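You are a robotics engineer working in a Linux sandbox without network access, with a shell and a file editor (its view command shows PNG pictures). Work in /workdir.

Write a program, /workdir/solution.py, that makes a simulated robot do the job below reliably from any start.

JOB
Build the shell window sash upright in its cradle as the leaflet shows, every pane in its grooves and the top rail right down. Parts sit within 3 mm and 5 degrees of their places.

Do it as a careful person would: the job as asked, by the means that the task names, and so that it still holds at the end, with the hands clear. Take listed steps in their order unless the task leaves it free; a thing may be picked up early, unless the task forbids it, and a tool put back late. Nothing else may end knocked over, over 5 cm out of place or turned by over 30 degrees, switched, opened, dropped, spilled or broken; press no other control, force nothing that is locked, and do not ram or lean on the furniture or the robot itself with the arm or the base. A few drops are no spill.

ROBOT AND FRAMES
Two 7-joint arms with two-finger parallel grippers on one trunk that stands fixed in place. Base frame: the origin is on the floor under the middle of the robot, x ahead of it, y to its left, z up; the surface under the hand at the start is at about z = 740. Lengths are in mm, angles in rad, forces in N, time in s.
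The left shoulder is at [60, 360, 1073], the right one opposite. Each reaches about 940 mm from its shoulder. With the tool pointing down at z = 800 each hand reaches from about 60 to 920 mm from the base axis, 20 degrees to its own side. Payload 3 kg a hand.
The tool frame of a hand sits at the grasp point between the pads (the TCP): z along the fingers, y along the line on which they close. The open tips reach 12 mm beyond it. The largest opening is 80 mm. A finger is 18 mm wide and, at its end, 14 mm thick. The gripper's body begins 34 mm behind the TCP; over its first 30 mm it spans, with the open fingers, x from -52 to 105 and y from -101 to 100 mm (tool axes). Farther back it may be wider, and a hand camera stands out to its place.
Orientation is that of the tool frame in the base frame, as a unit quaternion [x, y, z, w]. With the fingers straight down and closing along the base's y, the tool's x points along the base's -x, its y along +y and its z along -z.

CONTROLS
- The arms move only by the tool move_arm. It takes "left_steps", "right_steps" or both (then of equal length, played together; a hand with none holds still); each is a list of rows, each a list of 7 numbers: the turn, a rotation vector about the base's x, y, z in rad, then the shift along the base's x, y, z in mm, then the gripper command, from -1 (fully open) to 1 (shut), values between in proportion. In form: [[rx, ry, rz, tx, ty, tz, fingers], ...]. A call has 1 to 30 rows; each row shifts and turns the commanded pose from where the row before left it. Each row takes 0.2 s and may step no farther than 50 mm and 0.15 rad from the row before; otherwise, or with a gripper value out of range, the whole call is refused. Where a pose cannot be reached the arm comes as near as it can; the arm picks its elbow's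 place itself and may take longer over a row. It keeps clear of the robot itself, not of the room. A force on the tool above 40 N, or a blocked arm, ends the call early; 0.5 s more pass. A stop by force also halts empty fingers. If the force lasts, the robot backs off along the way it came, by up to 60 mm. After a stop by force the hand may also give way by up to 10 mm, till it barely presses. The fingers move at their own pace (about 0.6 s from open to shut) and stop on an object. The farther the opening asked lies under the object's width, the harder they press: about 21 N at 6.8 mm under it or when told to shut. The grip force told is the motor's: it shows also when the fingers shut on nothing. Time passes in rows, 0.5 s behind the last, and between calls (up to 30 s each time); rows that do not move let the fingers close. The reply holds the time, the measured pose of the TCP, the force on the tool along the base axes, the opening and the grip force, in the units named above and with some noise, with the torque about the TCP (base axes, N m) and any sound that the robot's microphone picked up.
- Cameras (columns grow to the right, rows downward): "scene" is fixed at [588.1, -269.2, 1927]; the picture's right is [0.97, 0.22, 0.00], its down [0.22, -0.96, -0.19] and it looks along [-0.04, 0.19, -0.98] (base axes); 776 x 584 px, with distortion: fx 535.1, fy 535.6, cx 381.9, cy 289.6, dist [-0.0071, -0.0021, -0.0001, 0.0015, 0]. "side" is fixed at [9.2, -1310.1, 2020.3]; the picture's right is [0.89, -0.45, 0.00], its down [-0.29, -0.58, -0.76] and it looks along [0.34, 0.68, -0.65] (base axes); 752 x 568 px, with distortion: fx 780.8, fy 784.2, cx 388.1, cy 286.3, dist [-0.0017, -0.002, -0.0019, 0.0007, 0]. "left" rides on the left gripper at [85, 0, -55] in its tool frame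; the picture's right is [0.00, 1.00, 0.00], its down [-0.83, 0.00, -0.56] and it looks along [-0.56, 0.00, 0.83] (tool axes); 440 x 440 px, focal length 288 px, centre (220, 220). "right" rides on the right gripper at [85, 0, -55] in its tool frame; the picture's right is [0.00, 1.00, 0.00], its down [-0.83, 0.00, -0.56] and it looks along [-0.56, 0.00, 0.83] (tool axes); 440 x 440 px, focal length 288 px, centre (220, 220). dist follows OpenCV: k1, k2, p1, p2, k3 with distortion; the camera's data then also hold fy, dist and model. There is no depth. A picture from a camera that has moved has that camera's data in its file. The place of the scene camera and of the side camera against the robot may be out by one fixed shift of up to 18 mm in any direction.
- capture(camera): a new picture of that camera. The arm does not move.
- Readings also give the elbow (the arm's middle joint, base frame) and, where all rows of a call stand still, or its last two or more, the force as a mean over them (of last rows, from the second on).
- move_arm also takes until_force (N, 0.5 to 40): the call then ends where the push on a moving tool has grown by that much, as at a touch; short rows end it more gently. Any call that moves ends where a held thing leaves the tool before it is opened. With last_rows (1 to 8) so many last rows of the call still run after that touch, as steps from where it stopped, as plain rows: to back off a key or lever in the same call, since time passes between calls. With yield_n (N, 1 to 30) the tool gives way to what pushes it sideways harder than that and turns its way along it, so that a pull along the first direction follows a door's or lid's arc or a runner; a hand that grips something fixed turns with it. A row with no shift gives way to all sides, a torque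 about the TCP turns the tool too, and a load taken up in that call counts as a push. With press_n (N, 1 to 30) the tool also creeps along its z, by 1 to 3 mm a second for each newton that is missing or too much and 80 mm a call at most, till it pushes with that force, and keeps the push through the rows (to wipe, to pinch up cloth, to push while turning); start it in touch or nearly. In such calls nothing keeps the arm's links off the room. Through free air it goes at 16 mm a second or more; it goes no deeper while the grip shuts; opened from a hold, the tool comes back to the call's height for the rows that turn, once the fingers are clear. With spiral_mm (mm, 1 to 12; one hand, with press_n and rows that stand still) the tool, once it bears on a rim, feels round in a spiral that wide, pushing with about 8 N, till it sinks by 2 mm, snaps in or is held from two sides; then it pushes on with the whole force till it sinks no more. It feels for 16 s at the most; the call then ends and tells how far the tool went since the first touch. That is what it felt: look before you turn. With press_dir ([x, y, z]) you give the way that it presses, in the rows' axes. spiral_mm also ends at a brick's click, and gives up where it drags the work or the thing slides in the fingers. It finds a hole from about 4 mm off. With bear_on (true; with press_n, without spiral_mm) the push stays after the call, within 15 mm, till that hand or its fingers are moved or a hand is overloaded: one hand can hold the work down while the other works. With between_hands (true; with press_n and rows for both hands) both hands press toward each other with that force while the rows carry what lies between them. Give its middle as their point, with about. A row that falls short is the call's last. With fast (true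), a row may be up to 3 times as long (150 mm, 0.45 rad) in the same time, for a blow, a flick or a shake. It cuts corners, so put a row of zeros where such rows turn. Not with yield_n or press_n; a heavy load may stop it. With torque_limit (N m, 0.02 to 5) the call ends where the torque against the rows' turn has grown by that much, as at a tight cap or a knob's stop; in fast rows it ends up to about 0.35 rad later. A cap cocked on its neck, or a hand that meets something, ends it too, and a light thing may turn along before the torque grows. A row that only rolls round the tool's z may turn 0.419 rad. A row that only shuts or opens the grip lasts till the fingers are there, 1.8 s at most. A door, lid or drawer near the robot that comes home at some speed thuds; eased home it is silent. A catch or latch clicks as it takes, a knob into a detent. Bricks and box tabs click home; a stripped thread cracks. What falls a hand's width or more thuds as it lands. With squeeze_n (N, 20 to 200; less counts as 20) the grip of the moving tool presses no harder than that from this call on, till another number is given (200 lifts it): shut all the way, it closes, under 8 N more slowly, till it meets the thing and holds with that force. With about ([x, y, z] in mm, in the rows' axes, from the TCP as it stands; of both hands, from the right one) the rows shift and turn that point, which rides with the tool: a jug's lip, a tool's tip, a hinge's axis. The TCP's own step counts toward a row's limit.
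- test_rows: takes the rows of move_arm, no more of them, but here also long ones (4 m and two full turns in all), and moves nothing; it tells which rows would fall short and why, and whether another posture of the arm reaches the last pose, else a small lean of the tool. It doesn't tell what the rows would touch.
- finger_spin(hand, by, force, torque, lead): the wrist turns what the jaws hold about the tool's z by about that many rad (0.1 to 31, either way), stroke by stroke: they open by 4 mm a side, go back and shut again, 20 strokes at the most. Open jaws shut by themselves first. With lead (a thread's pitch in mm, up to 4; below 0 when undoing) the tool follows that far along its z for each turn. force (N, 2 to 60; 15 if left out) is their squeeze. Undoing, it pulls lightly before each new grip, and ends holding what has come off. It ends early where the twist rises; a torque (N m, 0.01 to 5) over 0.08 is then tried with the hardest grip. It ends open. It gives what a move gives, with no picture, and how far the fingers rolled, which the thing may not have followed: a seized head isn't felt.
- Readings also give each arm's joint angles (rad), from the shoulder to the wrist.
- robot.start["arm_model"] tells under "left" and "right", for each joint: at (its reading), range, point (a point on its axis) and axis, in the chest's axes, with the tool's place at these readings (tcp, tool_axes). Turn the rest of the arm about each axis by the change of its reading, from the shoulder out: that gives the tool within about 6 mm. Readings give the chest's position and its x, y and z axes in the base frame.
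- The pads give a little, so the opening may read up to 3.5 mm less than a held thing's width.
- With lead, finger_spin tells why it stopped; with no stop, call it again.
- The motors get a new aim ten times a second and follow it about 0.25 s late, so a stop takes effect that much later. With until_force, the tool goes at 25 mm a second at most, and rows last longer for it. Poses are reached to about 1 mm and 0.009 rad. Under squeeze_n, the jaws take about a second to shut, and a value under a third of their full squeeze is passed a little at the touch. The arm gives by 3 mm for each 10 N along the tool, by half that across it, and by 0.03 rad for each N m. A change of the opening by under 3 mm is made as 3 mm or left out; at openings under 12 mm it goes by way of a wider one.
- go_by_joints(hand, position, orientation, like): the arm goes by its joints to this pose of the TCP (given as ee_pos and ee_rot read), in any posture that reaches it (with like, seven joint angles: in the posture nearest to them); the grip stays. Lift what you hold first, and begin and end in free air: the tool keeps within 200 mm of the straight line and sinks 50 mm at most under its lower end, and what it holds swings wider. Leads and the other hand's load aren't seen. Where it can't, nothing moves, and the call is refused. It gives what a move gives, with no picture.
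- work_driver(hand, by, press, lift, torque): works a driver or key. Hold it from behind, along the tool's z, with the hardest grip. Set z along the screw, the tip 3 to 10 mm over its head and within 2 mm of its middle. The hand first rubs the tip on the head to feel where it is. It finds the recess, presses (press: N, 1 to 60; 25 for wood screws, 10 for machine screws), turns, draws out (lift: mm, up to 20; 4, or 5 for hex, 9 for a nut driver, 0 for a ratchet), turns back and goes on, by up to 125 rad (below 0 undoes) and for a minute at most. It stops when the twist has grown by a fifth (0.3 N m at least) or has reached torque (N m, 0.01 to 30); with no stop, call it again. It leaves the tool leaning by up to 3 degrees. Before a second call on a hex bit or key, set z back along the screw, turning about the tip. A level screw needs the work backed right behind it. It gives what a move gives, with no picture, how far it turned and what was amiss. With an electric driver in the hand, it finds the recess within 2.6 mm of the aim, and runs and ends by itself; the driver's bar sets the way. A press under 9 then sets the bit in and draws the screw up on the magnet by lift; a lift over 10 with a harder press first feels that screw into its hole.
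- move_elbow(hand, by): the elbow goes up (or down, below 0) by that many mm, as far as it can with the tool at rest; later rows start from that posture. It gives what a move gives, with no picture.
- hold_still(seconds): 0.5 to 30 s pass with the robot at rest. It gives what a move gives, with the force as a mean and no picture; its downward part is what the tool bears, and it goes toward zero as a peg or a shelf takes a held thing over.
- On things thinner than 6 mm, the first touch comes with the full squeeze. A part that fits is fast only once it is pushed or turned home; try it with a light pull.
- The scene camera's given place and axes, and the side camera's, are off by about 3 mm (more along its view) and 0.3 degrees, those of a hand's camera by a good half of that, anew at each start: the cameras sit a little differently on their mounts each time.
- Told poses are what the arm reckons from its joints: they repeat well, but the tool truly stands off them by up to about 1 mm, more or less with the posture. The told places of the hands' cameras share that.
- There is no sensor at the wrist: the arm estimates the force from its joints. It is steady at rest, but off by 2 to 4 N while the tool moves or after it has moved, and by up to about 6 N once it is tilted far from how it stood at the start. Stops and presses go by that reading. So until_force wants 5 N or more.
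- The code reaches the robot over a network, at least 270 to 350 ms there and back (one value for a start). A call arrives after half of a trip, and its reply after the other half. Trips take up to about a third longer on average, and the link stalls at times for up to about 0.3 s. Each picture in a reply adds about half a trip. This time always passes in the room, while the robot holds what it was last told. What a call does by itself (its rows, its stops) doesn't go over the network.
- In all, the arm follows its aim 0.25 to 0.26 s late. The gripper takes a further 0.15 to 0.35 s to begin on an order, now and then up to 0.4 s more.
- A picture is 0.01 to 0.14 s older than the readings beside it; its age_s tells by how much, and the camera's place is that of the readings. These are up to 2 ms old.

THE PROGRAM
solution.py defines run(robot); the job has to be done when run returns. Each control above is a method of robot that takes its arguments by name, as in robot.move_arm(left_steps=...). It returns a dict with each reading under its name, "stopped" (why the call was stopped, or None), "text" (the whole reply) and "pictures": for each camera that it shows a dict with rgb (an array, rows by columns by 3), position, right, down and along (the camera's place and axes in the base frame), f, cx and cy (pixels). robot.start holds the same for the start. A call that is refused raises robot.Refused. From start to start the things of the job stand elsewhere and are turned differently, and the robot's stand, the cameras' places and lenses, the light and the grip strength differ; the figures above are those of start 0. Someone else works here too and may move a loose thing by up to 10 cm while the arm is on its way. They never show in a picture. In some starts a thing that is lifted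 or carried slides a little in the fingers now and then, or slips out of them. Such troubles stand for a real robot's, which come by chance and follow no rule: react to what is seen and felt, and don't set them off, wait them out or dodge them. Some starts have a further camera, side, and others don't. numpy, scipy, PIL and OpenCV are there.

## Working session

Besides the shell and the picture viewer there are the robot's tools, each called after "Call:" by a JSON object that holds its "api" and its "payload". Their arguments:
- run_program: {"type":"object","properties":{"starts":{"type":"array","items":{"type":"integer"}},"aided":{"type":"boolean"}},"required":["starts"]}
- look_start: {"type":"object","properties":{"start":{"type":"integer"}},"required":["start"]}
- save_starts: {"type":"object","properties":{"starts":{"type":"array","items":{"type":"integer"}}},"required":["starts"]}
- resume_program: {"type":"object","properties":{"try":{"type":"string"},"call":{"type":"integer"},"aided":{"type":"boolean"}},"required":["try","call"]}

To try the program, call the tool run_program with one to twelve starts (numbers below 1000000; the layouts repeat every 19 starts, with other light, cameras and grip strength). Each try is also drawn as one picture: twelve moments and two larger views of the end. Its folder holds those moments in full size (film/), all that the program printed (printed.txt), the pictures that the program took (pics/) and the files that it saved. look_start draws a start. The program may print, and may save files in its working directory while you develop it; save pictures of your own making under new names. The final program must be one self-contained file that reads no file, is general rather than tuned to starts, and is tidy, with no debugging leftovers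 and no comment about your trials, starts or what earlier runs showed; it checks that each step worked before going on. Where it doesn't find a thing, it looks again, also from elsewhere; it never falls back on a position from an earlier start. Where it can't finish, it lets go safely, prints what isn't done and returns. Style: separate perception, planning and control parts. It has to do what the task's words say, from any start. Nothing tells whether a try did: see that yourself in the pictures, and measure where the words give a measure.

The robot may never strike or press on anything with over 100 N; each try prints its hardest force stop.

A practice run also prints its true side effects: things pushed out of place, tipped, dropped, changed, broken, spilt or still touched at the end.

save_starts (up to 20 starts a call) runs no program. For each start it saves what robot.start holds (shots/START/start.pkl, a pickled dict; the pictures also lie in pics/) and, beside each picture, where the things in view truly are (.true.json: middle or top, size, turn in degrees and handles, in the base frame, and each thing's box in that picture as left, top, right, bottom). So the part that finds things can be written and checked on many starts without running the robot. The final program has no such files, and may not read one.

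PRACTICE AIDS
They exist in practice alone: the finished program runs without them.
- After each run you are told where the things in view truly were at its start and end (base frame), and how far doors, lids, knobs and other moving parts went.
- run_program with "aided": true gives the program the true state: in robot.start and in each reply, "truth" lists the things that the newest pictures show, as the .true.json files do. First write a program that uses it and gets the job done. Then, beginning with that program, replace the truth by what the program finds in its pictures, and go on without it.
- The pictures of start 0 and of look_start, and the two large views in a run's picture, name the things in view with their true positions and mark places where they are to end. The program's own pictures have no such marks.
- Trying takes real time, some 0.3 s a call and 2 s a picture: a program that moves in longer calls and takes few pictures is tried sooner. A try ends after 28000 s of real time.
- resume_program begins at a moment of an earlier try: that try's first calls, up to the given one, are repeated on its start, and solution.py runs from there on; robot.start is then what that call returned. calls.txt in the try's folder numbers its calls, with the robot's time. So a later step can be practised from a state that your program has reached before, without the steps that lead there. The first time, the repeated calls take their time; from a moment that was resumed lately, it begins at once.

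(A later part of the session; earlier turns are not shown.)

```bash
cd /workdir; ls; wc -l src/*.py; cat mk.sh; cat src/00_head.py src/10_geometry.py
```

```text
__pycache__
dev
mk.sh
pics
runs
shots
solution.py
src
src_v1
start0
v
   19 src/00_head.py
  321 src/10_geometry.py
  217 src/20_fit.py
  203 src/21_find.py
   86 src/22_track.py
  222 src/30_arm.py
  359 src/31_plan.py
  186 src/40_hand.py
  168 src/41_eyes.py
  211 src/42_job.py
 1992 total
#!/bin/bash
cd /workdir; cat src/*.py > solution.py
if [ "$1" != final ]; then cat dev/hook.py >> solution.py; fi
if [ -n "$1" ] && [ "$1" != final ]; then cat "$1" >> solution.py; fi
python -m py_compile solution.py && wc -l solution.py
"""Builds the shell window sash in its cradle.

The order is the leaflet's: bottom rail, stiles, mullions, lower panes, short
bars, upper panes, top rail.  Lengths are in mm, angles in rad, and a pose is
a 4 x 4 matrix.  The parts of the file:

  geometry    poses, and the shapes of the parts and of the hand
  perception  finds things in pictures and fits their shapes to edges
  planning    arm kinematics, clearance, grips and paths
  control     moves the arms and works through the job, checking each step
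"""
import functools
import itertools

import cv2
import numpy as np
from scipy.spatial import ConvexHull, cKDTree
from scipy.spatial.transform import Rotation


# =============================================================================
# Geometry
# =============================================================================

TABLE = 740.0
SIGNS = (-1, 1)
deg = np.radians
norm = np.linalg.norm


def shift(x=0.0, y=0.0, z=0.0):
    pose = np.eye(4)
    pose[:3, 3] = x, y, z
    return pose


def turn(x=0.0, y=0.0, z=0.0):
    """The pose that turns by this rotation vector."""
    pose = np.eye(4)
    pose[:3, :3] = cv2.Rodrigues(np.array([x, y, z], float))[0]
    return pose


def twist(six):
    return shift(*six[:3]) @ turn(*six[3:])


def inverse(pose):
    back = np.eye(4)
    back[:3, :3] = pose[:3, :3].T
    back[:3, 3] = -pose[:3, :3].T @ pose[:3, 3]
    return back


def apply(pose, points):
    return np.asarray(points, float) @ pose[:3, :3].T + pose[:3, 3]


def rotvec(matrix):
    return cv2.Rodrigues(np.ascontiguousarray(matrix[:3, :3]))[0].ravel()


def difference(pose, other):
    """Shift and turn from one pose to the other, in the first one's axes."""
    step = inverse(pose) @ other
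    return np.r_[step[:3, 3], rotvec(step)]


def heading(pose):
    return np.arctan2(pose[1, 0], pose[0, 0])


def wrap(angle):
    return (angle + np.pi) % (2 * np.pi) - np.pi


def roll_of(pose):
    return np.arctan2(pose[2, 1], pose[2, 2])


def spot_of(pose):
    """The level pose on the table under a pose."""
    return shift(*pose[:2, 3], TABLE) @ turn(z=heading(pose))


def moved_to(pose, x=None, y=None, z=None):
    pose = pose.copy()
    pose[:3, 3] = [old if new is None else new for old, new in zip(pose[:3, 3], (x, y, z))]
    return pose


def raised(pose, by):
    return shift(z=by) @ pose


DOWN = np.diag([-1.0, 1.0, -1.0, 1.0])
HALF_TURN = turn(z=np.pi)


def corners(xs, ys, zs):
    return np.array(list(itertools.product(xs, ys, zs)), float)


def box(x, y, z):
    return corners((-x, x), (-y, y), (-z, z))


def chain(points):
    return list(zip(points[:-1], points[1:]))


def ring(points):
    return chain(list(points) + [points[0]])


def rectangle(xs, ys, z):
    return ring([(xs[0], ys[0], z), (xs[1], ys[0], z), (xs[1], ys[1], z), (xs[0], ys[1], z)])


def mirrored(things, axes):
    """The point lists together with their mirror images along the named axes."""
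    things = [np.array(thing, float) for thing in things]
    for name in axes:
        flip = np.array([-1.0 if name == axis else 1.0 for axis in "xyz"])
        things += [thing * flip for thing in things]
    return things


def box_edges(xs, ys, zs):
    posts = [((x, y, zs[0]), (x, y, zs[1])) for x in xs for y in ys]
    return rectangle(xs, ys, zs[0]) + rectangle(xs, ys, zs[1]) + posts


class Shape:
    """A thing as convex solids (its bulk) and line segments (its visible edges)."""

    def __init__(self, solids, edges=(), spacing=1.2):
        self.solids = [np.array(solid, float) for solid in solids]
        self.planes = [np.unique(ConvexHull(solid).equations.round(6), axis=0) for solid in self.solids]
        self.corners = np.vstack(self.solids)
        self.low, self.high = self.corners.min(0), self.corners.max(0)
        points, tangents = [np.zeros((0, 3))], [np.zeros((0, 3))]
        for start, end in np.array(edges, float):
            length = norm(end - start)
            count = max(1, int(length / spacing))
            points.append(start + np.outer((np.arange(count) + 0.5) / count, end - start))
            tangents.append(np.tile((end - start) / length, (count, 1)))
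        self.points, self.tangents = np.vstack(points), np.vstack(tangents)

    @classmethod
    def joined(cls, members):
        """One shape made of several (shape, pose)."""
        whole = cls([apply(pose, solid) for shape, pose in members for solid in shape.solids])
        whole.points = np.vstack([apply(pose, shape.points) for shape, pose in members])
        whole.tangents = np.vstack([shape.tangents @ pose[:3, :3].T for shape, pose in members])
        return whole

    def skin(self):
        """Points spread over the surface, finer on a small thing than on a large one."""
        spacing = np.clip(np.sort(self.high - self.low)[1] / 20, 4.0, 12.0)
        points = []
        for solid in self.solids:
            for a, b, c in solid[ConvexHull(solid).simplices]:
                for u in np.linspace(0, 1, int(max(norm(b - a), norm(c - a)) / spacing * 1.5) + 2):
                    points.append(np.linspace(a + u * (b - a), a + u * (c - a), int(u * norm(c - b) / spacing * 1.5) + 2))
        points = np.vstack([self.corners] + points)
        return points[np.unique(np.floor(points / spacing), axis=0, return_index=True)[1]]

    def laid(self, floor, roll):
        """The shape's pose when it is rolled about its x and set on a floor frame."""
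        return floor @ shift(z=-apply(turn(x=roll), self.corners)[:, 2].min()) @ turn(x=roll)

    def distance(self, points):
        """About how far points, given in the shape's frame, lie outside it."""
        return np.min([(p[:, :3] @ points.T + p[:, 3:]).max(0) for p in self.planes], axis=0)

    def hides(self, eye, points):
        """Which of the points lie behind the shape as seen from the eye."""
        hidden = np.zeros(len(points), bool)
        rays = points - eye
        for planes in self.planes:
            height = planes[:, :3] @ eye + planes[:, 3] + 0.08
            slope = rays @ planes[:, :3].T
            slope[np.abs(slope) < 1e-9] = 1e-9
            meet = -height / slope
            enter = np.where(slope < 0, meet, 0).max(1)
            leave = np.where(slope > 0, meet, 1).min(1)
            hidden |= np.maximum(enter, 0) < np.minimum(leave, 1)
        return hidden


# A wooden part's frame: x along it, y across its grooves, z out of a grooved face.
RAIL_HALF = (176.0, 13.0, 14.0)
UPRIGHT_HALF = 93.5
SHOULDER = 66.4
PANE_HALF = 33.0
SLOTS = (-157.0, -76.0, 0.0, 76.0, 157.0)


def rail_shape(mullion=76.0, stile=157.0, short=4.7, long=9.7, across=6.1, mouth=2.55):
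    x, y, z = RAIL_HALF
    stops = [short, mullion - short, mullion + short, stile - long, stile + long, x]
    edges = [((0, y, z), (x, y, z)), ((x, y, 0), (x, y, z)), ((x, mouth, z), (x, y, z))]
    edges += [((a, mouth, z), (b, mouth, z)) for a, b in zip(stops[::2], stops[1::2])]
    edges += [((a, across, z), (b, across, z)) for a, b in zip([0] + stops[1:-1:2], stops[::2])]
    edges += [((a, mouth, z), (a, across, z)) for a in stops[:-1]]
    return Shape([box(x, y, z)], mirrored(edges, "xyz"), 1.5)


def upright_shape(y, z, tenon_z, grooves, tenon_y=6.05, taper=6.0, lead=2.4, groove=1.6, flare=3.7):
    neck, tip_y, tip_z = UPRIGHT_HALF - taper, tenon_y - lead, tenon_z - lead
    edges = chain([(0, y, z), (SHOULDER, y, z), (SHOULDER, y, 0)])
    edges += chain([(SHOULDER, tenon_y, tenon_z), (neck, tenon_y, tenon_z), (UPRIGHT_HALF, tip_y, tip_z)])
    edges += chain([(UPRIGHT_HALF, 0, tip_z), (UPRIGHT_HALF, tip_y, tip_z), (UPRIGHT_HALF, tip_y, 0)])
    grooved = chain([(0, groove, z), (SHOULDER - 7, groove, z), (SHOULDER, flare, z), (SHOULDER, y, z)])
    plain = [((SHOULDER, 0, -z), (SHOULDER, y, -z))]
    faces = mirrored(grooved, "xyz") if grooves == 2 else mirrored(grooved + plain, "xy")
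    core = np.vstack([box(neck, tenon_y, tenon_z), box(UPRIGHT_HALF, tip_y, tip_z)])
    return Shape([box(SHOULDER, y, z), core], mirrored(edges, "xyz") + faces)


def bar_shape(x=29.7, y=10.0, z=7.0, mouth=2.6):
    edges = chain([(0, y, z), (x, y, z), (x, y, 0)]) + chain([(0, mouth, z), (x, mouth, z), (x, y, z)])
    return Shape([box(x, y, z), box(32.6, 1.0, 3.5)], mirrored(edges, "xyz"), 0.9)


def pane_shape(half=PANE_HALF, y=0.0, clip=1.6):
    """A pane's frame: x and z along its edges, y out of its face.  Only from close by does it show two outlines."""
    outline = np.array([(0, y, half), (half - clip, y, half), (half, y, half - clip), (half, y, 0)])
    return Shape([np.vstack(mirrored([outline + (0, 0.05, 0)], "xyz"))], mirrored(chain(outline), "xyz" if y else "xz"))


def cradle_shape(x=198.5, y=42.5, floor=15.0, top=35.0, stop=176.6, cheek=115.4, gap=13.3, outer=30.0, lead=3.0):
    """The cradle's frame: on the table under its middle, x along it."""
    edges = chain([(0, y, floor), (x, y, floor), (x, 0, floor)]) + chain([(0, y, 0), (x, y, 0), (x, 0, 0)])
    edges += [((x, y, 0), (x, y, floor))]
    edges += chain([(x, 0, top), (x, outer, top), (stop + lead, outer, top), (stop + lead, 0, top)])
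    edges += rectangle((cheek, stop), (gap + lead, outer), top)
    edges += chain([(x, outer, top), (x, outer, floor), (cheek, outer, floor), (cheek, outer, top)])
    edges += chain([(cheek, outer, floor), (cheek, gap, floor), (cheek, gap, top - 5), (stop, gap, top - 5)])
    cheeks = np.vstack([corners((cheek, stop), (gap, outer), (floor, top - 5)),
                        corners((cheek, stop), (gap + lead, outer), (top,))])
    ends = np.vstack([corners((stop, x), (-outer, outer), (floor, top - 5)),
                      corners((stop + lead, x), (-outer, outer), (top,))])
    solids = [corners((-x, x), (-y, y), (0, floor))] + mirrored([cheeks], "xy") + mirrored([ends], "x")
    return Shape(solids, mirrored(edges, "xy"), 1.5)


def rack_shape(x=91.0, y=106.5, top=22.3):
    """The rack's frame: on the table under its middle, x along its slots."""
    spans = (-x, x), (-y, y), (0, top)
    return Shape([corners(*spans)], box_edges(*spans), 2.0)


def leaflet_shape(y=210.0, foot=195.0, lean=149.0, low=9.0, top=268.0):
    """The leaflet's frame: on the table under the middle of its lower edge, x away from the robot."""
    board = [(0, -y, low), (0, y, low), (lean, y, top), (lean, -y, top)]
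    solids = [np.vstack([board, np.add(board, (4, 0, -2))]), corners((0, foot), (-y, y), (0, 4))]
    return Shape(solids, ring(board), 4.0)


SHAPES = {
    "rail": rail_shape(),
    "stile": upright_shape(13.0, 13.0, 9.7, grooves=1),
    "mullion": upright_shape(10.0, 8.0, 4.7, grooves=2),
    "bar": bar_shape(),
    "pane": pane_shape(),
    "cradle": cradle_shape(),
    "rack": rack_shape(),
    "leaflet": leaflet_shape(),
    "margin": Shape([corners((-900, -600), (-380, 330), (0, 50))]),
}
PANE_CLOSE_UP = pane_shape(32.8, 0.6)
RACK_SLOTS = [shift(x, y, 6.0 + PANE_HALF) for x in (-44, 44) for y in (-84, -28, 28, 84)]


class Thing:
    """A part or a fixture, where it is believed to be."""

    def __init__(self, kind, pose):
        self.kind, self.shape, self.pose = kind, SHAPES[kind], pose

    @property
    def centre(self):
        return self.pose[:3, 3]

    @property
    def top(self):
        return apply(self.pose, self.shape.corners)[:, 2].max()

    @property
    def floor(self):
        """The frame that a lying part rests on: under its middle, x along it, y level."""
        frame = moved_to(spot_of(self.pose) @ turn(y=-np.arcsin(self.pose[2, 0])), *self.centre)
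        return frame @ shift(z=apply(inverse(frame) @ self.pose, self.shape.corners)[:, 2].min())

    @property
    def flat(self):
        """The nearest pose in which the part lies flat on the table."""
        return self.shape.laid(spot_of(self.pose), np.round(roll_of(self.pose) / deg(90)) * deg(90))

    @property
    def lies_flat(self):
        return np.abs(apply(self.pose, self.shape.corners) - apply(self.flat, self.shape.corners)).max() < 2.5

    @property
    def on_its_side(self):
        return abs(self.flat[2, 2]) < 0.5


def screens_of(things, but=None):
    return [(thing.shape, thing.pose) for thing in things if thing is not but]


def finger_solids(opening):
    """Both fingers in the tool frame, a little oversized."""
    inner = opening / 2
    tip = np.vstack([corners((-9.5, 9.5), (inner, inner + 14), (-5.5, 10)), corners((-7.5, 7.5), (inner, inner + 14), (12.2,))])
    stem = np.vstack([corners((-10, 10), (inner + 6, inner + 14), (-5,)),
                      corners((-11, 11), (inner + 12, inner + 27), (-16, -36))])
    root = corners((-11, 11), (inner, inner + 27), (-21, -36))
    return mirrored([tip, stem, root], "y")


@functools.lru_cache(maxsize=None)
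def fingers_shape(opening):
    return Shape(finger_solids(opening))


@functools.lru_cache(maxsize=None)
def hand_shape(opening):
    """The gripper with its fingers, its camera and the wrist behind it, in the tool frame."""
    body = np.vstack([corners((-22, 22), (-101, 101), (-34,)), corners((-33, 33), (-103, 103), (-90, -100))])
    plug = corners((-53, -27), (-17, 17), (-76, -37))
    camera = [(x, y, z) for x, z in ((73, -61), (97, -45), (113, -66), (88, -81)) for y in (-15, 15)]
    bracket = [(x, y, z) for x, z in ((85, -64), (90, -78), (30, -97), (30, -84)) for y in (-12, 12)]
    flange = corners((-35, 35), (-92, 102), (-100, -152))
    housing = [(54 * np.cos(a), 54 * np.sin(a), z) for a in np.arange(8) * np.pi / 4 + np.pi / 8 for z in (-100, -292)]
    return Shape(finger_solids(opening) + [body, plug, camera, bracket, flange, housing])
```

```bash
cd /workdir; cat src/20_fit.py src/21_find.py
```

```text
# =============================================================================
# Perception: pictures and the fitting of shapes to their edges
# =============================================================================

CAMERA_IN_TOOL = shift(85, 0, -55) @ turn(y=-np.arctan2(0.5607, 0.828)) @ turn(z=np.pi / 2)


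class View:
    """A picture, the pose of its camera, and what stands in front of the lens."""

    def __init__(self, picture, mount=np.eye(4), opening=None):
        told = np.eye(4)
        told[:3] = np.column_stack([picture[key] for key in ("right", "down", "along", "position")])
        told[:3, :3] = Rotation.from_matrix(told[:3, :3]).as_matrix()
        self.pose = told @ mount
        self.tool = told @ inverse(CAMERA_IN_TOOL)
        self.focal = np.array([picture["f"], picture.get("fy", picture["f"])])
        self.centre = np.array([picture["cx"], picture["cy"]]) - 0.5
        self.rgb = picture["rgb"].astype(np.float32)
        self.smooth = cv2.GaussianBlur(self.rgb, (0, 0), 0.6)
        self.size = np.array(self.rgb.shape[1::-1])
        self.screens = [] if opening is None else [(fingers_shape(round(opening)), self.tool)]

    @property
    def eye(self):
        return self.pose[:3, 3]

    def move(self, correction):
        """Corrects the camera's pose, and with it that of the hand that bears it."""
        self.screens = [(shape, correction @ pose if pose is self.tool else pose) for shape, pose in self.screens]
        self.pose, self.tool = correction @ self.pose, correction @ self.tool

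    def project(self, points):
        local = apply(inverse(self.pose), points)
        return local[..., :2] / np.maximum(local[..., 2:], 1.0) * self.focal + self.centre

    def rays(self, pixels):
        flat = (np.asarray(pixels, float) - self.centre) / self.focal
        return np.concatenate([flat, np.ones_like(flat[..., :1])], -1) @ self.pose[:3, :3].T

    def on_level(self, pixels, z):
        rays = self.rays(pixels)
        return self.eye + rays * ((z - self.eye[2]) / np.minimum(rays[..., 2:], -1e-3))

    def sees(self, points, screens=(), border=3):
        """Which points are in the picture and behind none of the (shape, pose) screens."""
        pixels = self.project(points)
        seen = ((pixels > border) & (pixels < self.size - 1 - border)).all(1)
        seen &= (points - self.eye) @ self.pose[:3, 2] > 10
        for shape, pose in list(screens) + self.screens:
            if seen.any():
                back = inverse(pose)
                seen[seen] = ~shape.hides(apply(back, self.eye), apply(back, points[seen]))
        return seen

    def clear(self, screens=()):
        """An image that is 0 on the screens and along the border, and rises to 1 off them."""
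        mask = np.ones(self.rgb.shape[:2], np.uint8)
        for shape, pose in list(screens) + self.screens:
            for solid in shape.solids:
                solid = apply(pose, solid)
                if ((solid - self.eye) @ self.pose[:3, 2]).max() > 10:
                    outline = np.clip(self.project(solid), -20000, 20000).astype(np.int32)
                    cv2.fillConvexPoly(mask, cv2.convexHull(outline), 0)
        mask[[0, -1]] = mask[:, [0, -1]] = 0
        return np.clip((cv2.distanceTransform(mask, cv2.DIST_L2, 3) - 3) / 20, 0, 1)

    def sample(self, image, pixels):
        pixels = pixels.astype(np.float32)
        return cv2.remap(image, pixels[..., 0], pixels[..., 1], cv2.INTER_LINEAR, borderMode=cv2.BORDER_REPLICATE)


class Probes:
    """Short scans across the edges that a shape at a pose should show in a view."""

    STEP = 0.5

    def __init__(self, shape, pose, view, screens, reach):
        points = apply(pose, shape.points)
        keep = np.flatnonzero(view.sees(points, [(shape, pose)] + list(screens)))
        pixels = view.project(points[keep])
        along = view.project(points[keep] + 0.2 * shape.tangents[keep] @ pose[:3, :3].T) - pixels
        along /= norm(along, axis=1, keepdims=True) + 1e-9
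        normals = along[:, ::-1] * (1, -1)
        chosen = self.uncrowded(pixels, normals)
        self.local, self.pixels, self.normals = shape.points[keep][chosen], pixels[chosen], normals[chosen]
        self.count = len(chosen)
        self.offsets = np.arange(-reach, reach + 0.01, self.STEP)
        self.slopes = np.zeros((self.count, 6))
        self.strength = np.zeros((self.count, len(self.offsets)), np.float32)
        if self.count:
            for axis, size in enumerate((0.1, 0.1, 0.1, 0.001, 0.001, 0.001)):
                moved = view.project(apply(pose @ twist(np.eye(6)[axis] * size), self.local))
                self.slopes[:, axis] = ((moved - self.pixels) * self.normals).sum(1) / size
            self.strength = self.scan(view, along[chosen])

    @staticmethod
    def uncrowded(pixels, normals):
        """Spread out probes that have no second edge running close beside them."""
        if not len(pixels):
            return np.zeros(0, int)
        first, second = cKDTree(pixels).query_pairs(3.0, output_type="ndarray").T
        gap = np.abs(((pixels[first] - pixels[second]) * normals[first]).sum(1))
        close = (gap > 0.8) & (gap < 2.2) & (np.abs((normals[first] * normals[second]).sum(1)) > 0.9)
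        free = np.setdiff1d(np.arange(len(pixels)), np.r_[first[close], second[close]])
        return free[np.unique((pixels[free] / 2.5).astype(int), axis=0, return_index=True)[1]]

    def scan(self, view, along):
        """The relative change of colour across the edge, at each offset."""
        steps = np.arange(-2, len(self.offsets) + 2) * self.STEP + self.offsets[0]
        line = self.pixels[:, None] + steps[:, None] * self.normals[:, None]
        colour = sum(view.sample(view.smooth, line + side * along[:, None]) for side in (-1.2, 0, 1.2)) / 3
        change = norm(colour[:, 3:-1] - colour[:, 1:-3], axis=2)
        return change / (0.25 * cv2.blur(colour.mean(2), (9, 1))[:, 2:-2] + 25)


class Fit:
    """Where a shape was found, and how well the pictures bear that out.

    count      the number of probes
    support    the share of them that lie on an edge
    crosswise  the same for the edges that run across the shape's length
    clarity    the support with faint edges counting less
    """

    def __init__(self, pose, count=0, support=0.0, crosswise=0.0, clarity=0.0):
        self.pose, self.count, self.support, self.crosswise, self.clarity = pose, count, support, crosswise, clarity

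    @property
    def merit(self):
        return self.support * self.count ** 0.3

    def good(self, support=0.55, count=25):
        return self.support >= support and self.count >= count and self.crosswise > 0.4


def edge_peaks(strength):
    """Edge candidates along the scans: their weights and their sub-step offsets."""
    left, middle, right = strength[:, :-2], strength[:, 1:-1], strength[:, 2:]
    nearby = cv2.dilate(strength, np.ones((1, 11), np.uint8))[:, 1:-1]
    peak = (middle > left) & (middle >= right) & (middle > 0.055) & (middle > 0.4 * nearby)
    weight = np.where(peak, middle / (middle + 0.12), 0).astype(np.float32)
    fraction = np.where(peak, 0.5 * (left - right) / np.minimum(left - 2 * middle + right, -1e-6), 0)
    return np.pad(weight, ((0, 0), (1, 1))), np.pad(fraction, ((0, 0), (1, 1)))


def best_shift(slopes, weight, sigma):
    """Searches, coarse to fine, for the change of pose that puts most probes on edges."""
    rng = np.random.default_rng(0)
    some = rng.permutation(len(slopes))[:400]
    slopes, weight = slopes[some], weight[some]
    middle, rows = weight.shape[1] // 2, np.arange(len(some))
    pixel = 1 / (np.sqrt((slopes ** 2).mean(0)) + 1e-6)
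    tries = np.vstack([np.zeros(6), rng.normal(size=(3000, 6)) * sigma * 1.3])
    for blur in (2.5, 1.6, 1.0, 0.7):
        taps = np.exp(-0.5 * (np.arange(-12, 13) * Probes.STEP / blur) ** 2)
        padded = np.pad(weight, ((0, 0), (12, 12)))
        field = np.max([tap * padded[:, k:k + weight.shape[1]] for k, tap in enumerate(taps)], axis=0)
        index = np.clip(np.rint(tries @ slopes.T / Probes.STEP).astype(int) + middle, 0, 2 * middle)
        score = field[rows, index].mean(1) - 0.002 * ((tries / (sigma + 1e-9)) ** 2).sum(1)
        best = tries[np.argsort(-score)[:60]]
        jitter = rng.normal(size=(1200, 6)) * np.minimum(0.5 * sigma, 0.5 * blur * pixel)
        tries = np.vstack([best, np.repeat(best, 20, axis=0) + jitter])
    return best[0]


def match_edges(probes):
    """The offset of the nearest edge at each probe, and its weight (0 for none)."""
    weight, fraction = edge_peaks(np.vstack([p.strength for p in probes]))
    offsets = probes[0].offsets
    pick = (weight * np.exp(-0.5 * (offsets / 1.3) ** 2)).argmax(1)
    rows = np.arange(len(pick))
    return offsets[pick] + fraction[rows, pick] * Probes.STEP, weight[rows, pick]


def fit_shape(shape, guess, sigma, views, screens=(), search=True):
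    """Fits a shape to edges.  sigma: how far off the guess may be, in its own axes (mm, degrees)."""
    sigma = np.r_[sigma[:3], deg(sigma[3:])].astype(float)

    def probe(pose, reach):
        return [Probes(shape, pose, view, screens, reach) for view in views]

    pose = guess
    probes = probe(pose, 3)
    if sum(p.count for p in probes) < 8:
        return Fit(guess)
    if search:
        swing = np.sqrt(((np.vstack([p.slopes for p in probes]) * sigma) ** 2).sum(1))
        probes = probe(pose, int(np.clip(3 * np.percentile(swing, 90), 4, 45)))
        weight = edge_peaks(np.vstack([p.strength for p in probes]))[0]
        pose = pose @ twist(best_shift(np.vstack([p.slopes for p in probes]), weight, sigma))
    prior = np.diag(1 / (sigma + 1e-6) ** 2)
    for scale in (1.2, 0.8, 0.6, 0.5, 0.5):
        probes = probe(pose, 4)
        slopes = np.vstack([p.slopes for p in probes])
        if len(slopes) < 8:
            return Fit(guess)
        miss, weight = match_edges(probes)
        trust = 0.5 * weight / (1 + (miss / scale) ** 2) ** 2
        normal = slopes.T @ (slopes * trust[:, None]) + prior
        pose = pose @ twist(np.linalg.solve(normal, slopes.T @ (trust * miss) - prior @ difference(guess, pose)))
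    miss, lengthwise = np.where(weight > 0, np.abs(miss), np.inf), np.abs(slopes[:, 0])
    across = (miss < np.maximum(0.9, 1.5 * lengthwise))[lengthwise > 0.3 * norm(slopes[:, :3], axis=1)]
    return Fit(pose, len(miss), np.mean(miss < 0.9), (across.sum() + 2) / (len(across) + 3), np.mean((miss < 0.9) * weight ** 2))


def fit_along(shape, guess, sigma, views, screens):
    """Fits a wooden part.  Its long edges match wherever it is slid along itself, so in doubt that is tried."""
    fit = fit_shape(shape, guess, sigma, views, screens)
    if fit.support > 0.5 and fit.crosswise < 0.75:
        slid = [fit_shape(shape, fit.pose @ shift(x), np.r_[3, np.minimum(sigma[1:], 1)], views, screens)
                for by in np.arange(8, 0.5 * shape.high[0], 8) for x in (by, -by)]
        best = max(slid, key=lambda one: one.support + 0.3 * one.crosswise)
        if best.support > fit.support + 0.03 and best.crosswise > max(fit.crosswise + 0.15, 0.7):
            return best
    return fit


def camera_mount(picture, opening):
    """How a hand's camera sits off its told place, from where it sees the open fingers."""
    edges = np.array([
        [(10.86, 13.03, -4.01), (10.95, 12.88, 7.99)], [(11.03, 7.99, -3.99), (10.74, 8.02, 8.01)],
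        [(7.78, 8.8, 11.0), (7.77, 12.5, 10.94)], [(7.65, 1.01, 10.75), (7.9, 7.5, 10.87)],
        [(-8.75, 0.51, -5.01), (-8.85, 6.5, -5.13)], [(8.0, 6.68, -6.84), (-8.0, 6.75, -6.75)],
        [(10.78, 13.99, -6.22), (11.81, 18.44, -14.23)], [(-6.73, 6.61, -6.33), (-7.14, 11.95, -16.35)],
        [(11.53, 5.72, -6.42), (11.6, 12.35, -16.42)]])
    fingers = Shape([box(0.01, 0.01, 0.01)], mirrored(edges + (0, opening / 2, 0), "y"), 0.7)
    view = View(picture)
    fit = fit_shape(fingers, view.tool, (2, 2, 2, 0.15, 0.15, 0.15), [view])
    return inverse(CAMERA_IN_TOOL) @ inverse(fit.pose) @ view.tool @ CAMERA_IN_TOOL if fit.good() else np.eye(4)


# =============================================================================
# Perception: finding things on the table
# =============================================================================

WORK_AREA = (250.0, -720.0), (1020.0, 620.0)
CLEAR_RACK = 0.38
GROOVE_DIP = 0.9


def warmth(rgb):
    """High on the sash's wood, against the table and the grey fixtures."""
    return np.log(np.maximum(rgb[..., 0] - 0.6 * rgb[..., 1] - 0.4 * rgb[..., 2], 0) + 8)


def paleness(rgb):
    """High on the grey fixtures and the leaflet, against the table and the wood."""
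    return np.log(np.maximum(rgb[..., 2] - 0.45 * rgb[..., 0], 0) + 8)


def box_pairs(x, y):
    """Points just inside a rectangle's outline, and their partners just outside it."""
    inset = min(0.5 * y, 7.0)
    along = np.linspace(-1, 1, int(np.clip(x / 11, 4, 10))) * (x - 8)
    across = np.linspace(-1, 1, 3) * (y - inset)
    inner = [(a, s * (y - inset)) for a in along for s in SIGNS] + [(s * (x - 7), a) for a in across for s in SIGNS]
    outer = [(a, s * (y + 8)) for a in along for s in SIGNS] + [(s * (x + 8), a) for a in across for s in SIGNS]
    return np.array([inner, outer])


class Chart:
    """One measure of colour from several views, laid onto a level plane."""

    CELL = 3.0

    def __init__(self, views, measure, area, z, screens=()):
        self.low = np.array(area[0], float)
        xs, ys = (np.arange(a, b, self.CELL) for a, b in zip(*area))
        self.points = np.stack([*np.meshgrid(xs, ys, indexing="ij"), np.full((len(xs), len(ys)), z)], -1)
        total, weight = np.zeros((2, len(xs), len(ys)))
        for view in views:
            rays, pixels = self.points - view.eye, view.project(self.points)
            trust = view.sample(view.clear(screens), pixels) * (rays @ view.pose[:3, 2] > 20)
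            trust *= (rays[..., 2] / norm(rays, axis=2)) ** 6 * (view.focal[0] / rays[..., 2]) ** 4
            total += trust * view.sample(measure(cv2.GaussianBlur(view.rgb, (0, 0), 1.0)), pixels)
            weight += trust
        self.value = np.where(weight > 1e-5, total / (weight + 1e-12), np.nan).astype(np.float32)

    def blank(self, thing, margin=4.0):
        """Forgets what lies within a thing's outline."""
        cells = (apply(thing.pose, thing.shape.corners)[:, 1::-1] - self.low[::-1]) / self.CELL
        outline = cv2.convexHull(np.rint(cells).astype(np.int32))
        mask = np.zeros(self.value.shape, np.uint8)
        cv2.fillConvexPoly(mask, outline, 1)
        cv2.polylines(mask, [outline], True, 1, int(2 * margin / self.CELL) + 1)
        self.value[mask > 0] = np.nan

    def outlines(self, pairs, headings, contrast, least=0.35):
        """Level poses at which the inner points of the pairs outshine the outer ones, best first."""
        pad = int(norm(pairs, axis=2).max() / self.CELL) + 2
        padded = np.pad(self.value / contrast, pad, constant_values=np.nan)
        rows, columns = self.value.shape
        best, best_heading = np.zeros((2, rows, columns), np.float32)
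        for angle in headings:
            cells = np.rint(pairs @ turn(z=angle)[:2, :2].T / self.CELL).astype(int) + pad
            score = np.zeros_like(best)
            for (i, j), (k, m) in zip(*cells):
                step = padded[i:i + rows, j:j + columns] - padded[k:k + rows, m:m + columns]
                cv2.patchNaNs(step, 0.1)
                score += np.tanh(step)
            best_heading[score > best] = angle
            best = np.maximum(best, score)
        peaks = np.argwhere((best >= cv2.dilate(best, np.ones((7, 7), np.uint8))) & (best > least * pairs.shape[1]))
        peaks = sorted(map(tuple, peaks), key=lambda cell: -best[cell])
        return [shift(*self.points[cell][:2], TABLE) @ turn(z=float(best_heading[cell])) for cell in peaks]


def level_sigma(pose, slide, spin, lift=0.5):
    """The sigma of a thing that rests on one face: it slides and spins only."""
    up = np.abs(pose[2, :3]) > 0.7
    return np.r_[np.where(up, lift, slide), np.where(up, spin, 0.1)]


def fit_rack(guess, slots, pane, views, screens, reach):
    """Fits the rack with panes in these slots.  Its grain shows faint edges everywhere, so the clearest fit wins."""
    shape = Shape.joined([(SHAPES["rack"], np.eye(4))] + [(pane, slot) for slot in slots])
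    guesses = [guess @ shift(y=by) for by in np.arange(-reach, reach + 1, 7)]
    return max((fit_shape(shape, one, (3, 3, 0.7, 0.25, 0.25, 1), views, screens) for one in guesses), key=lambda fit: fit.clarity)


def find_rack(views, slots, known, like=0.0):
    """The best fit of the rack, which looks the same either way round, with a heading near the given one."""
    chart = Chart(views, paleness, WORK_AREA, TABLE + 13)
    for thing in known:
        chart.blank(thing)
    guesses = chart.outlines(box_pairs(90, 106), like + deg(np.arange(-90, 90, 3)), 0.4)[:3]
    fits = [fit_rack(guess, slots, SHAPES["pane"], views, screens_of(known), 21) for guess in guesses]
    return max(fits, key=lambda fit: fit.clarity * (fit.count > 100), default=Fit(None))


def find_fixtures(views):
    """The leaflet, the cradle and the full rack, as far as they are found."""
    chart = Chart(views, paleness, WORK_AREA, TABLE + 13)
    edge = np.linspace(-195, 195, 10)
    leaflet = np.array([[(9, y) for y in edge] + [(x, s * 198) for x in (8, 16, 24) for s in SIGNS],
                        [(-10, y) for y in edge] + [(x, s * 232) for x in (8, 16, 24) for s in SIGNS]])
    found = {}
    for kind, pairs, headings, contrast in (("leaflet", leaflet, np.arange(-20, 21, 2), 1.5),
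                                            ("cradle", box_pairs(198, 42), np.arange(60, 121, 2), 0.4)):
        screens = screens_of(found.values())
        guesses = chart.outlines(pairs, deg(headings), contrast)[:3]
        fits = [fit_shape(SHAPES[kind], guess, level_sigma(guess, 5, 1.5), views, screens) for guess in guesses]
        fit = max(fits, key=lambda one: one.support, default=None)
        if fit and fit.good(0.35):
            found[kind] = Thing(kind, spot_of(fit.pose))
            chart.blank(found[kind])
    fit = find_rack(views, RACK_SLOTS, list(found.values()))
    if fit.clarity > CLEAR_RACK:
        found["rack"] = Thing("rack", spot_of(fit.pose))
    return found


def groove_dip(shape, pose, views, screens):
    """How bright a part is along the middle of its z face, against the rest of that face; None if no view shows it."""
    along, dips = np.linspace(-1, 1, 30) * 0.85 * min(shape.high[0], 65), []
    points = apply(pose, corners(along, np.linspace(-6, 6, 13), shape.high[2:]))
    for view in views:
        seen, pixels = view.sees(points, [(shape, pose)] + screens).reshape(30, 13).all(1), view.project(points).reshape(30, 13, 2)
        if seen.sum() > 8 and norm(pixels[15, 0] - pixels[15, -1]) > 5:
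            profile = np.median(view.sample(view.smooth[..., 0], pixels)[seen], axis=0)
            dips.append(profile[3:-3].min() / min(profile[:4].max(), profile[-4:].max()))
    return min(dips, default=None)


def refit(part, views, screens, slide):
    """Fits a lying part near its pose, as level if it lies flat on the table and else as lying anyhow."""
    spin = np.degrees(0.4 * slide / part.shape.high[0]) + 1
    sigma = level_sigma(part.pose, slide, spin) if part.lies_flat else (slide, slide, slide, 8, spin + 1, spin + 1)
    return fit_along(part.shape, part.pose, sigma, views, screens)


def fit_lying(kind, floor, views, screens):
    """Fits a wooden part as lying on a floor frame, with a groove up or else any other face."""
    def rolled(roll):
        return refit(Thing(kind, SHAPES[kind].laid(floor, deg(roll))), views, screens, 4.0)

    fit = rolled(0)
    if (groove_dip(SHAPES[kind], fit.pose, views, screens) or 0) < GROOVE_DIP:
        return fit
    return max(rolled(180) if kind == "stile" else fit, rolled(90), key=lambda one: one.support)


def support_under(spot, half, things):
    """The floor frame on which a part over this spot would come to rest, given what lies there."""
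    points = apply(inverse(spot), np.vstack([apply(thing.pose, thing.shape.skin) for thing in things]))
    along, up = np.vstack([points[(np.abs(points) < (*half, 75)).all(1), ::2], (-half[0], 0), (half[0], 0)]).T
    slopes = np.linspace(-1, 1, 101)
    heights = (up - np.outer(slopes, along)).max(1)
    return spot @ shift(z=heights.min()) @ turn(y=-np.arctan(slopes[heights.argmin()]))


def overlaps(pose, other, half):
    along, across = np.abs((pose[:2, 3] - other[:2, 3]) @ turn(z=heading(other))[:2, :2])
    return along < 1.5 * half[0] and across < 14


def find_wood(views, wanted, known, level=17.0):
    """Finds wooden parts of the wanted kinds (a list, with repeats) whose tops are about that far above the table."""
    wanted, found, raised_up = list(wanted), [], level > 20
    chart = Chart(views, warmth, WORK_AREA, TABLE + level, screens_of(thing for thing in known if thing.top > TABLE + 60))
    for thing in known:
        if thing.top <= TABLE + 60 and not (raised_up and thing.kind in ("cradle", "rack")):
            chart.blank(thing, 0 if thing.kind in ("cradle", "rack") else 4)
    for kinds, half, step in ((("rail",), (176, 13), 2), (("stile", "mullion"), (93, 11), 4), (("bar",), (30, 10), 12)):
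        if not set(kinds) & set(wanted):
            continue
        tried, fits = [], []
        for spot in chart.outlines(box_pairs(*half), deg(np.arange(0, 180, step)), 0.6):
            if len(tried) < sum(map(wanted.count, kinds)) + 2 and not any(overlaps(spot, other, half) for other in tried):
                tried.append(spot)
                floor = support_under(spot, half, known) if raised_up else spot
                fits += [(kind, fit_lying(kind, floor, views, screens_of(known + found))) for kind in kinds if kind in wanted]
        for kind, fit in sorted(fits, key=lambda pair: -pair[1].support):
            if kind in wanted and fit.good(0.55, 20) and not any(overlaps(fit.pose, other.pose, half) for other in found):
                wanted.remove(kind)
                found.append(Thing(kind, fit.pose))
                chart.blank(found[-1])
    return found
```

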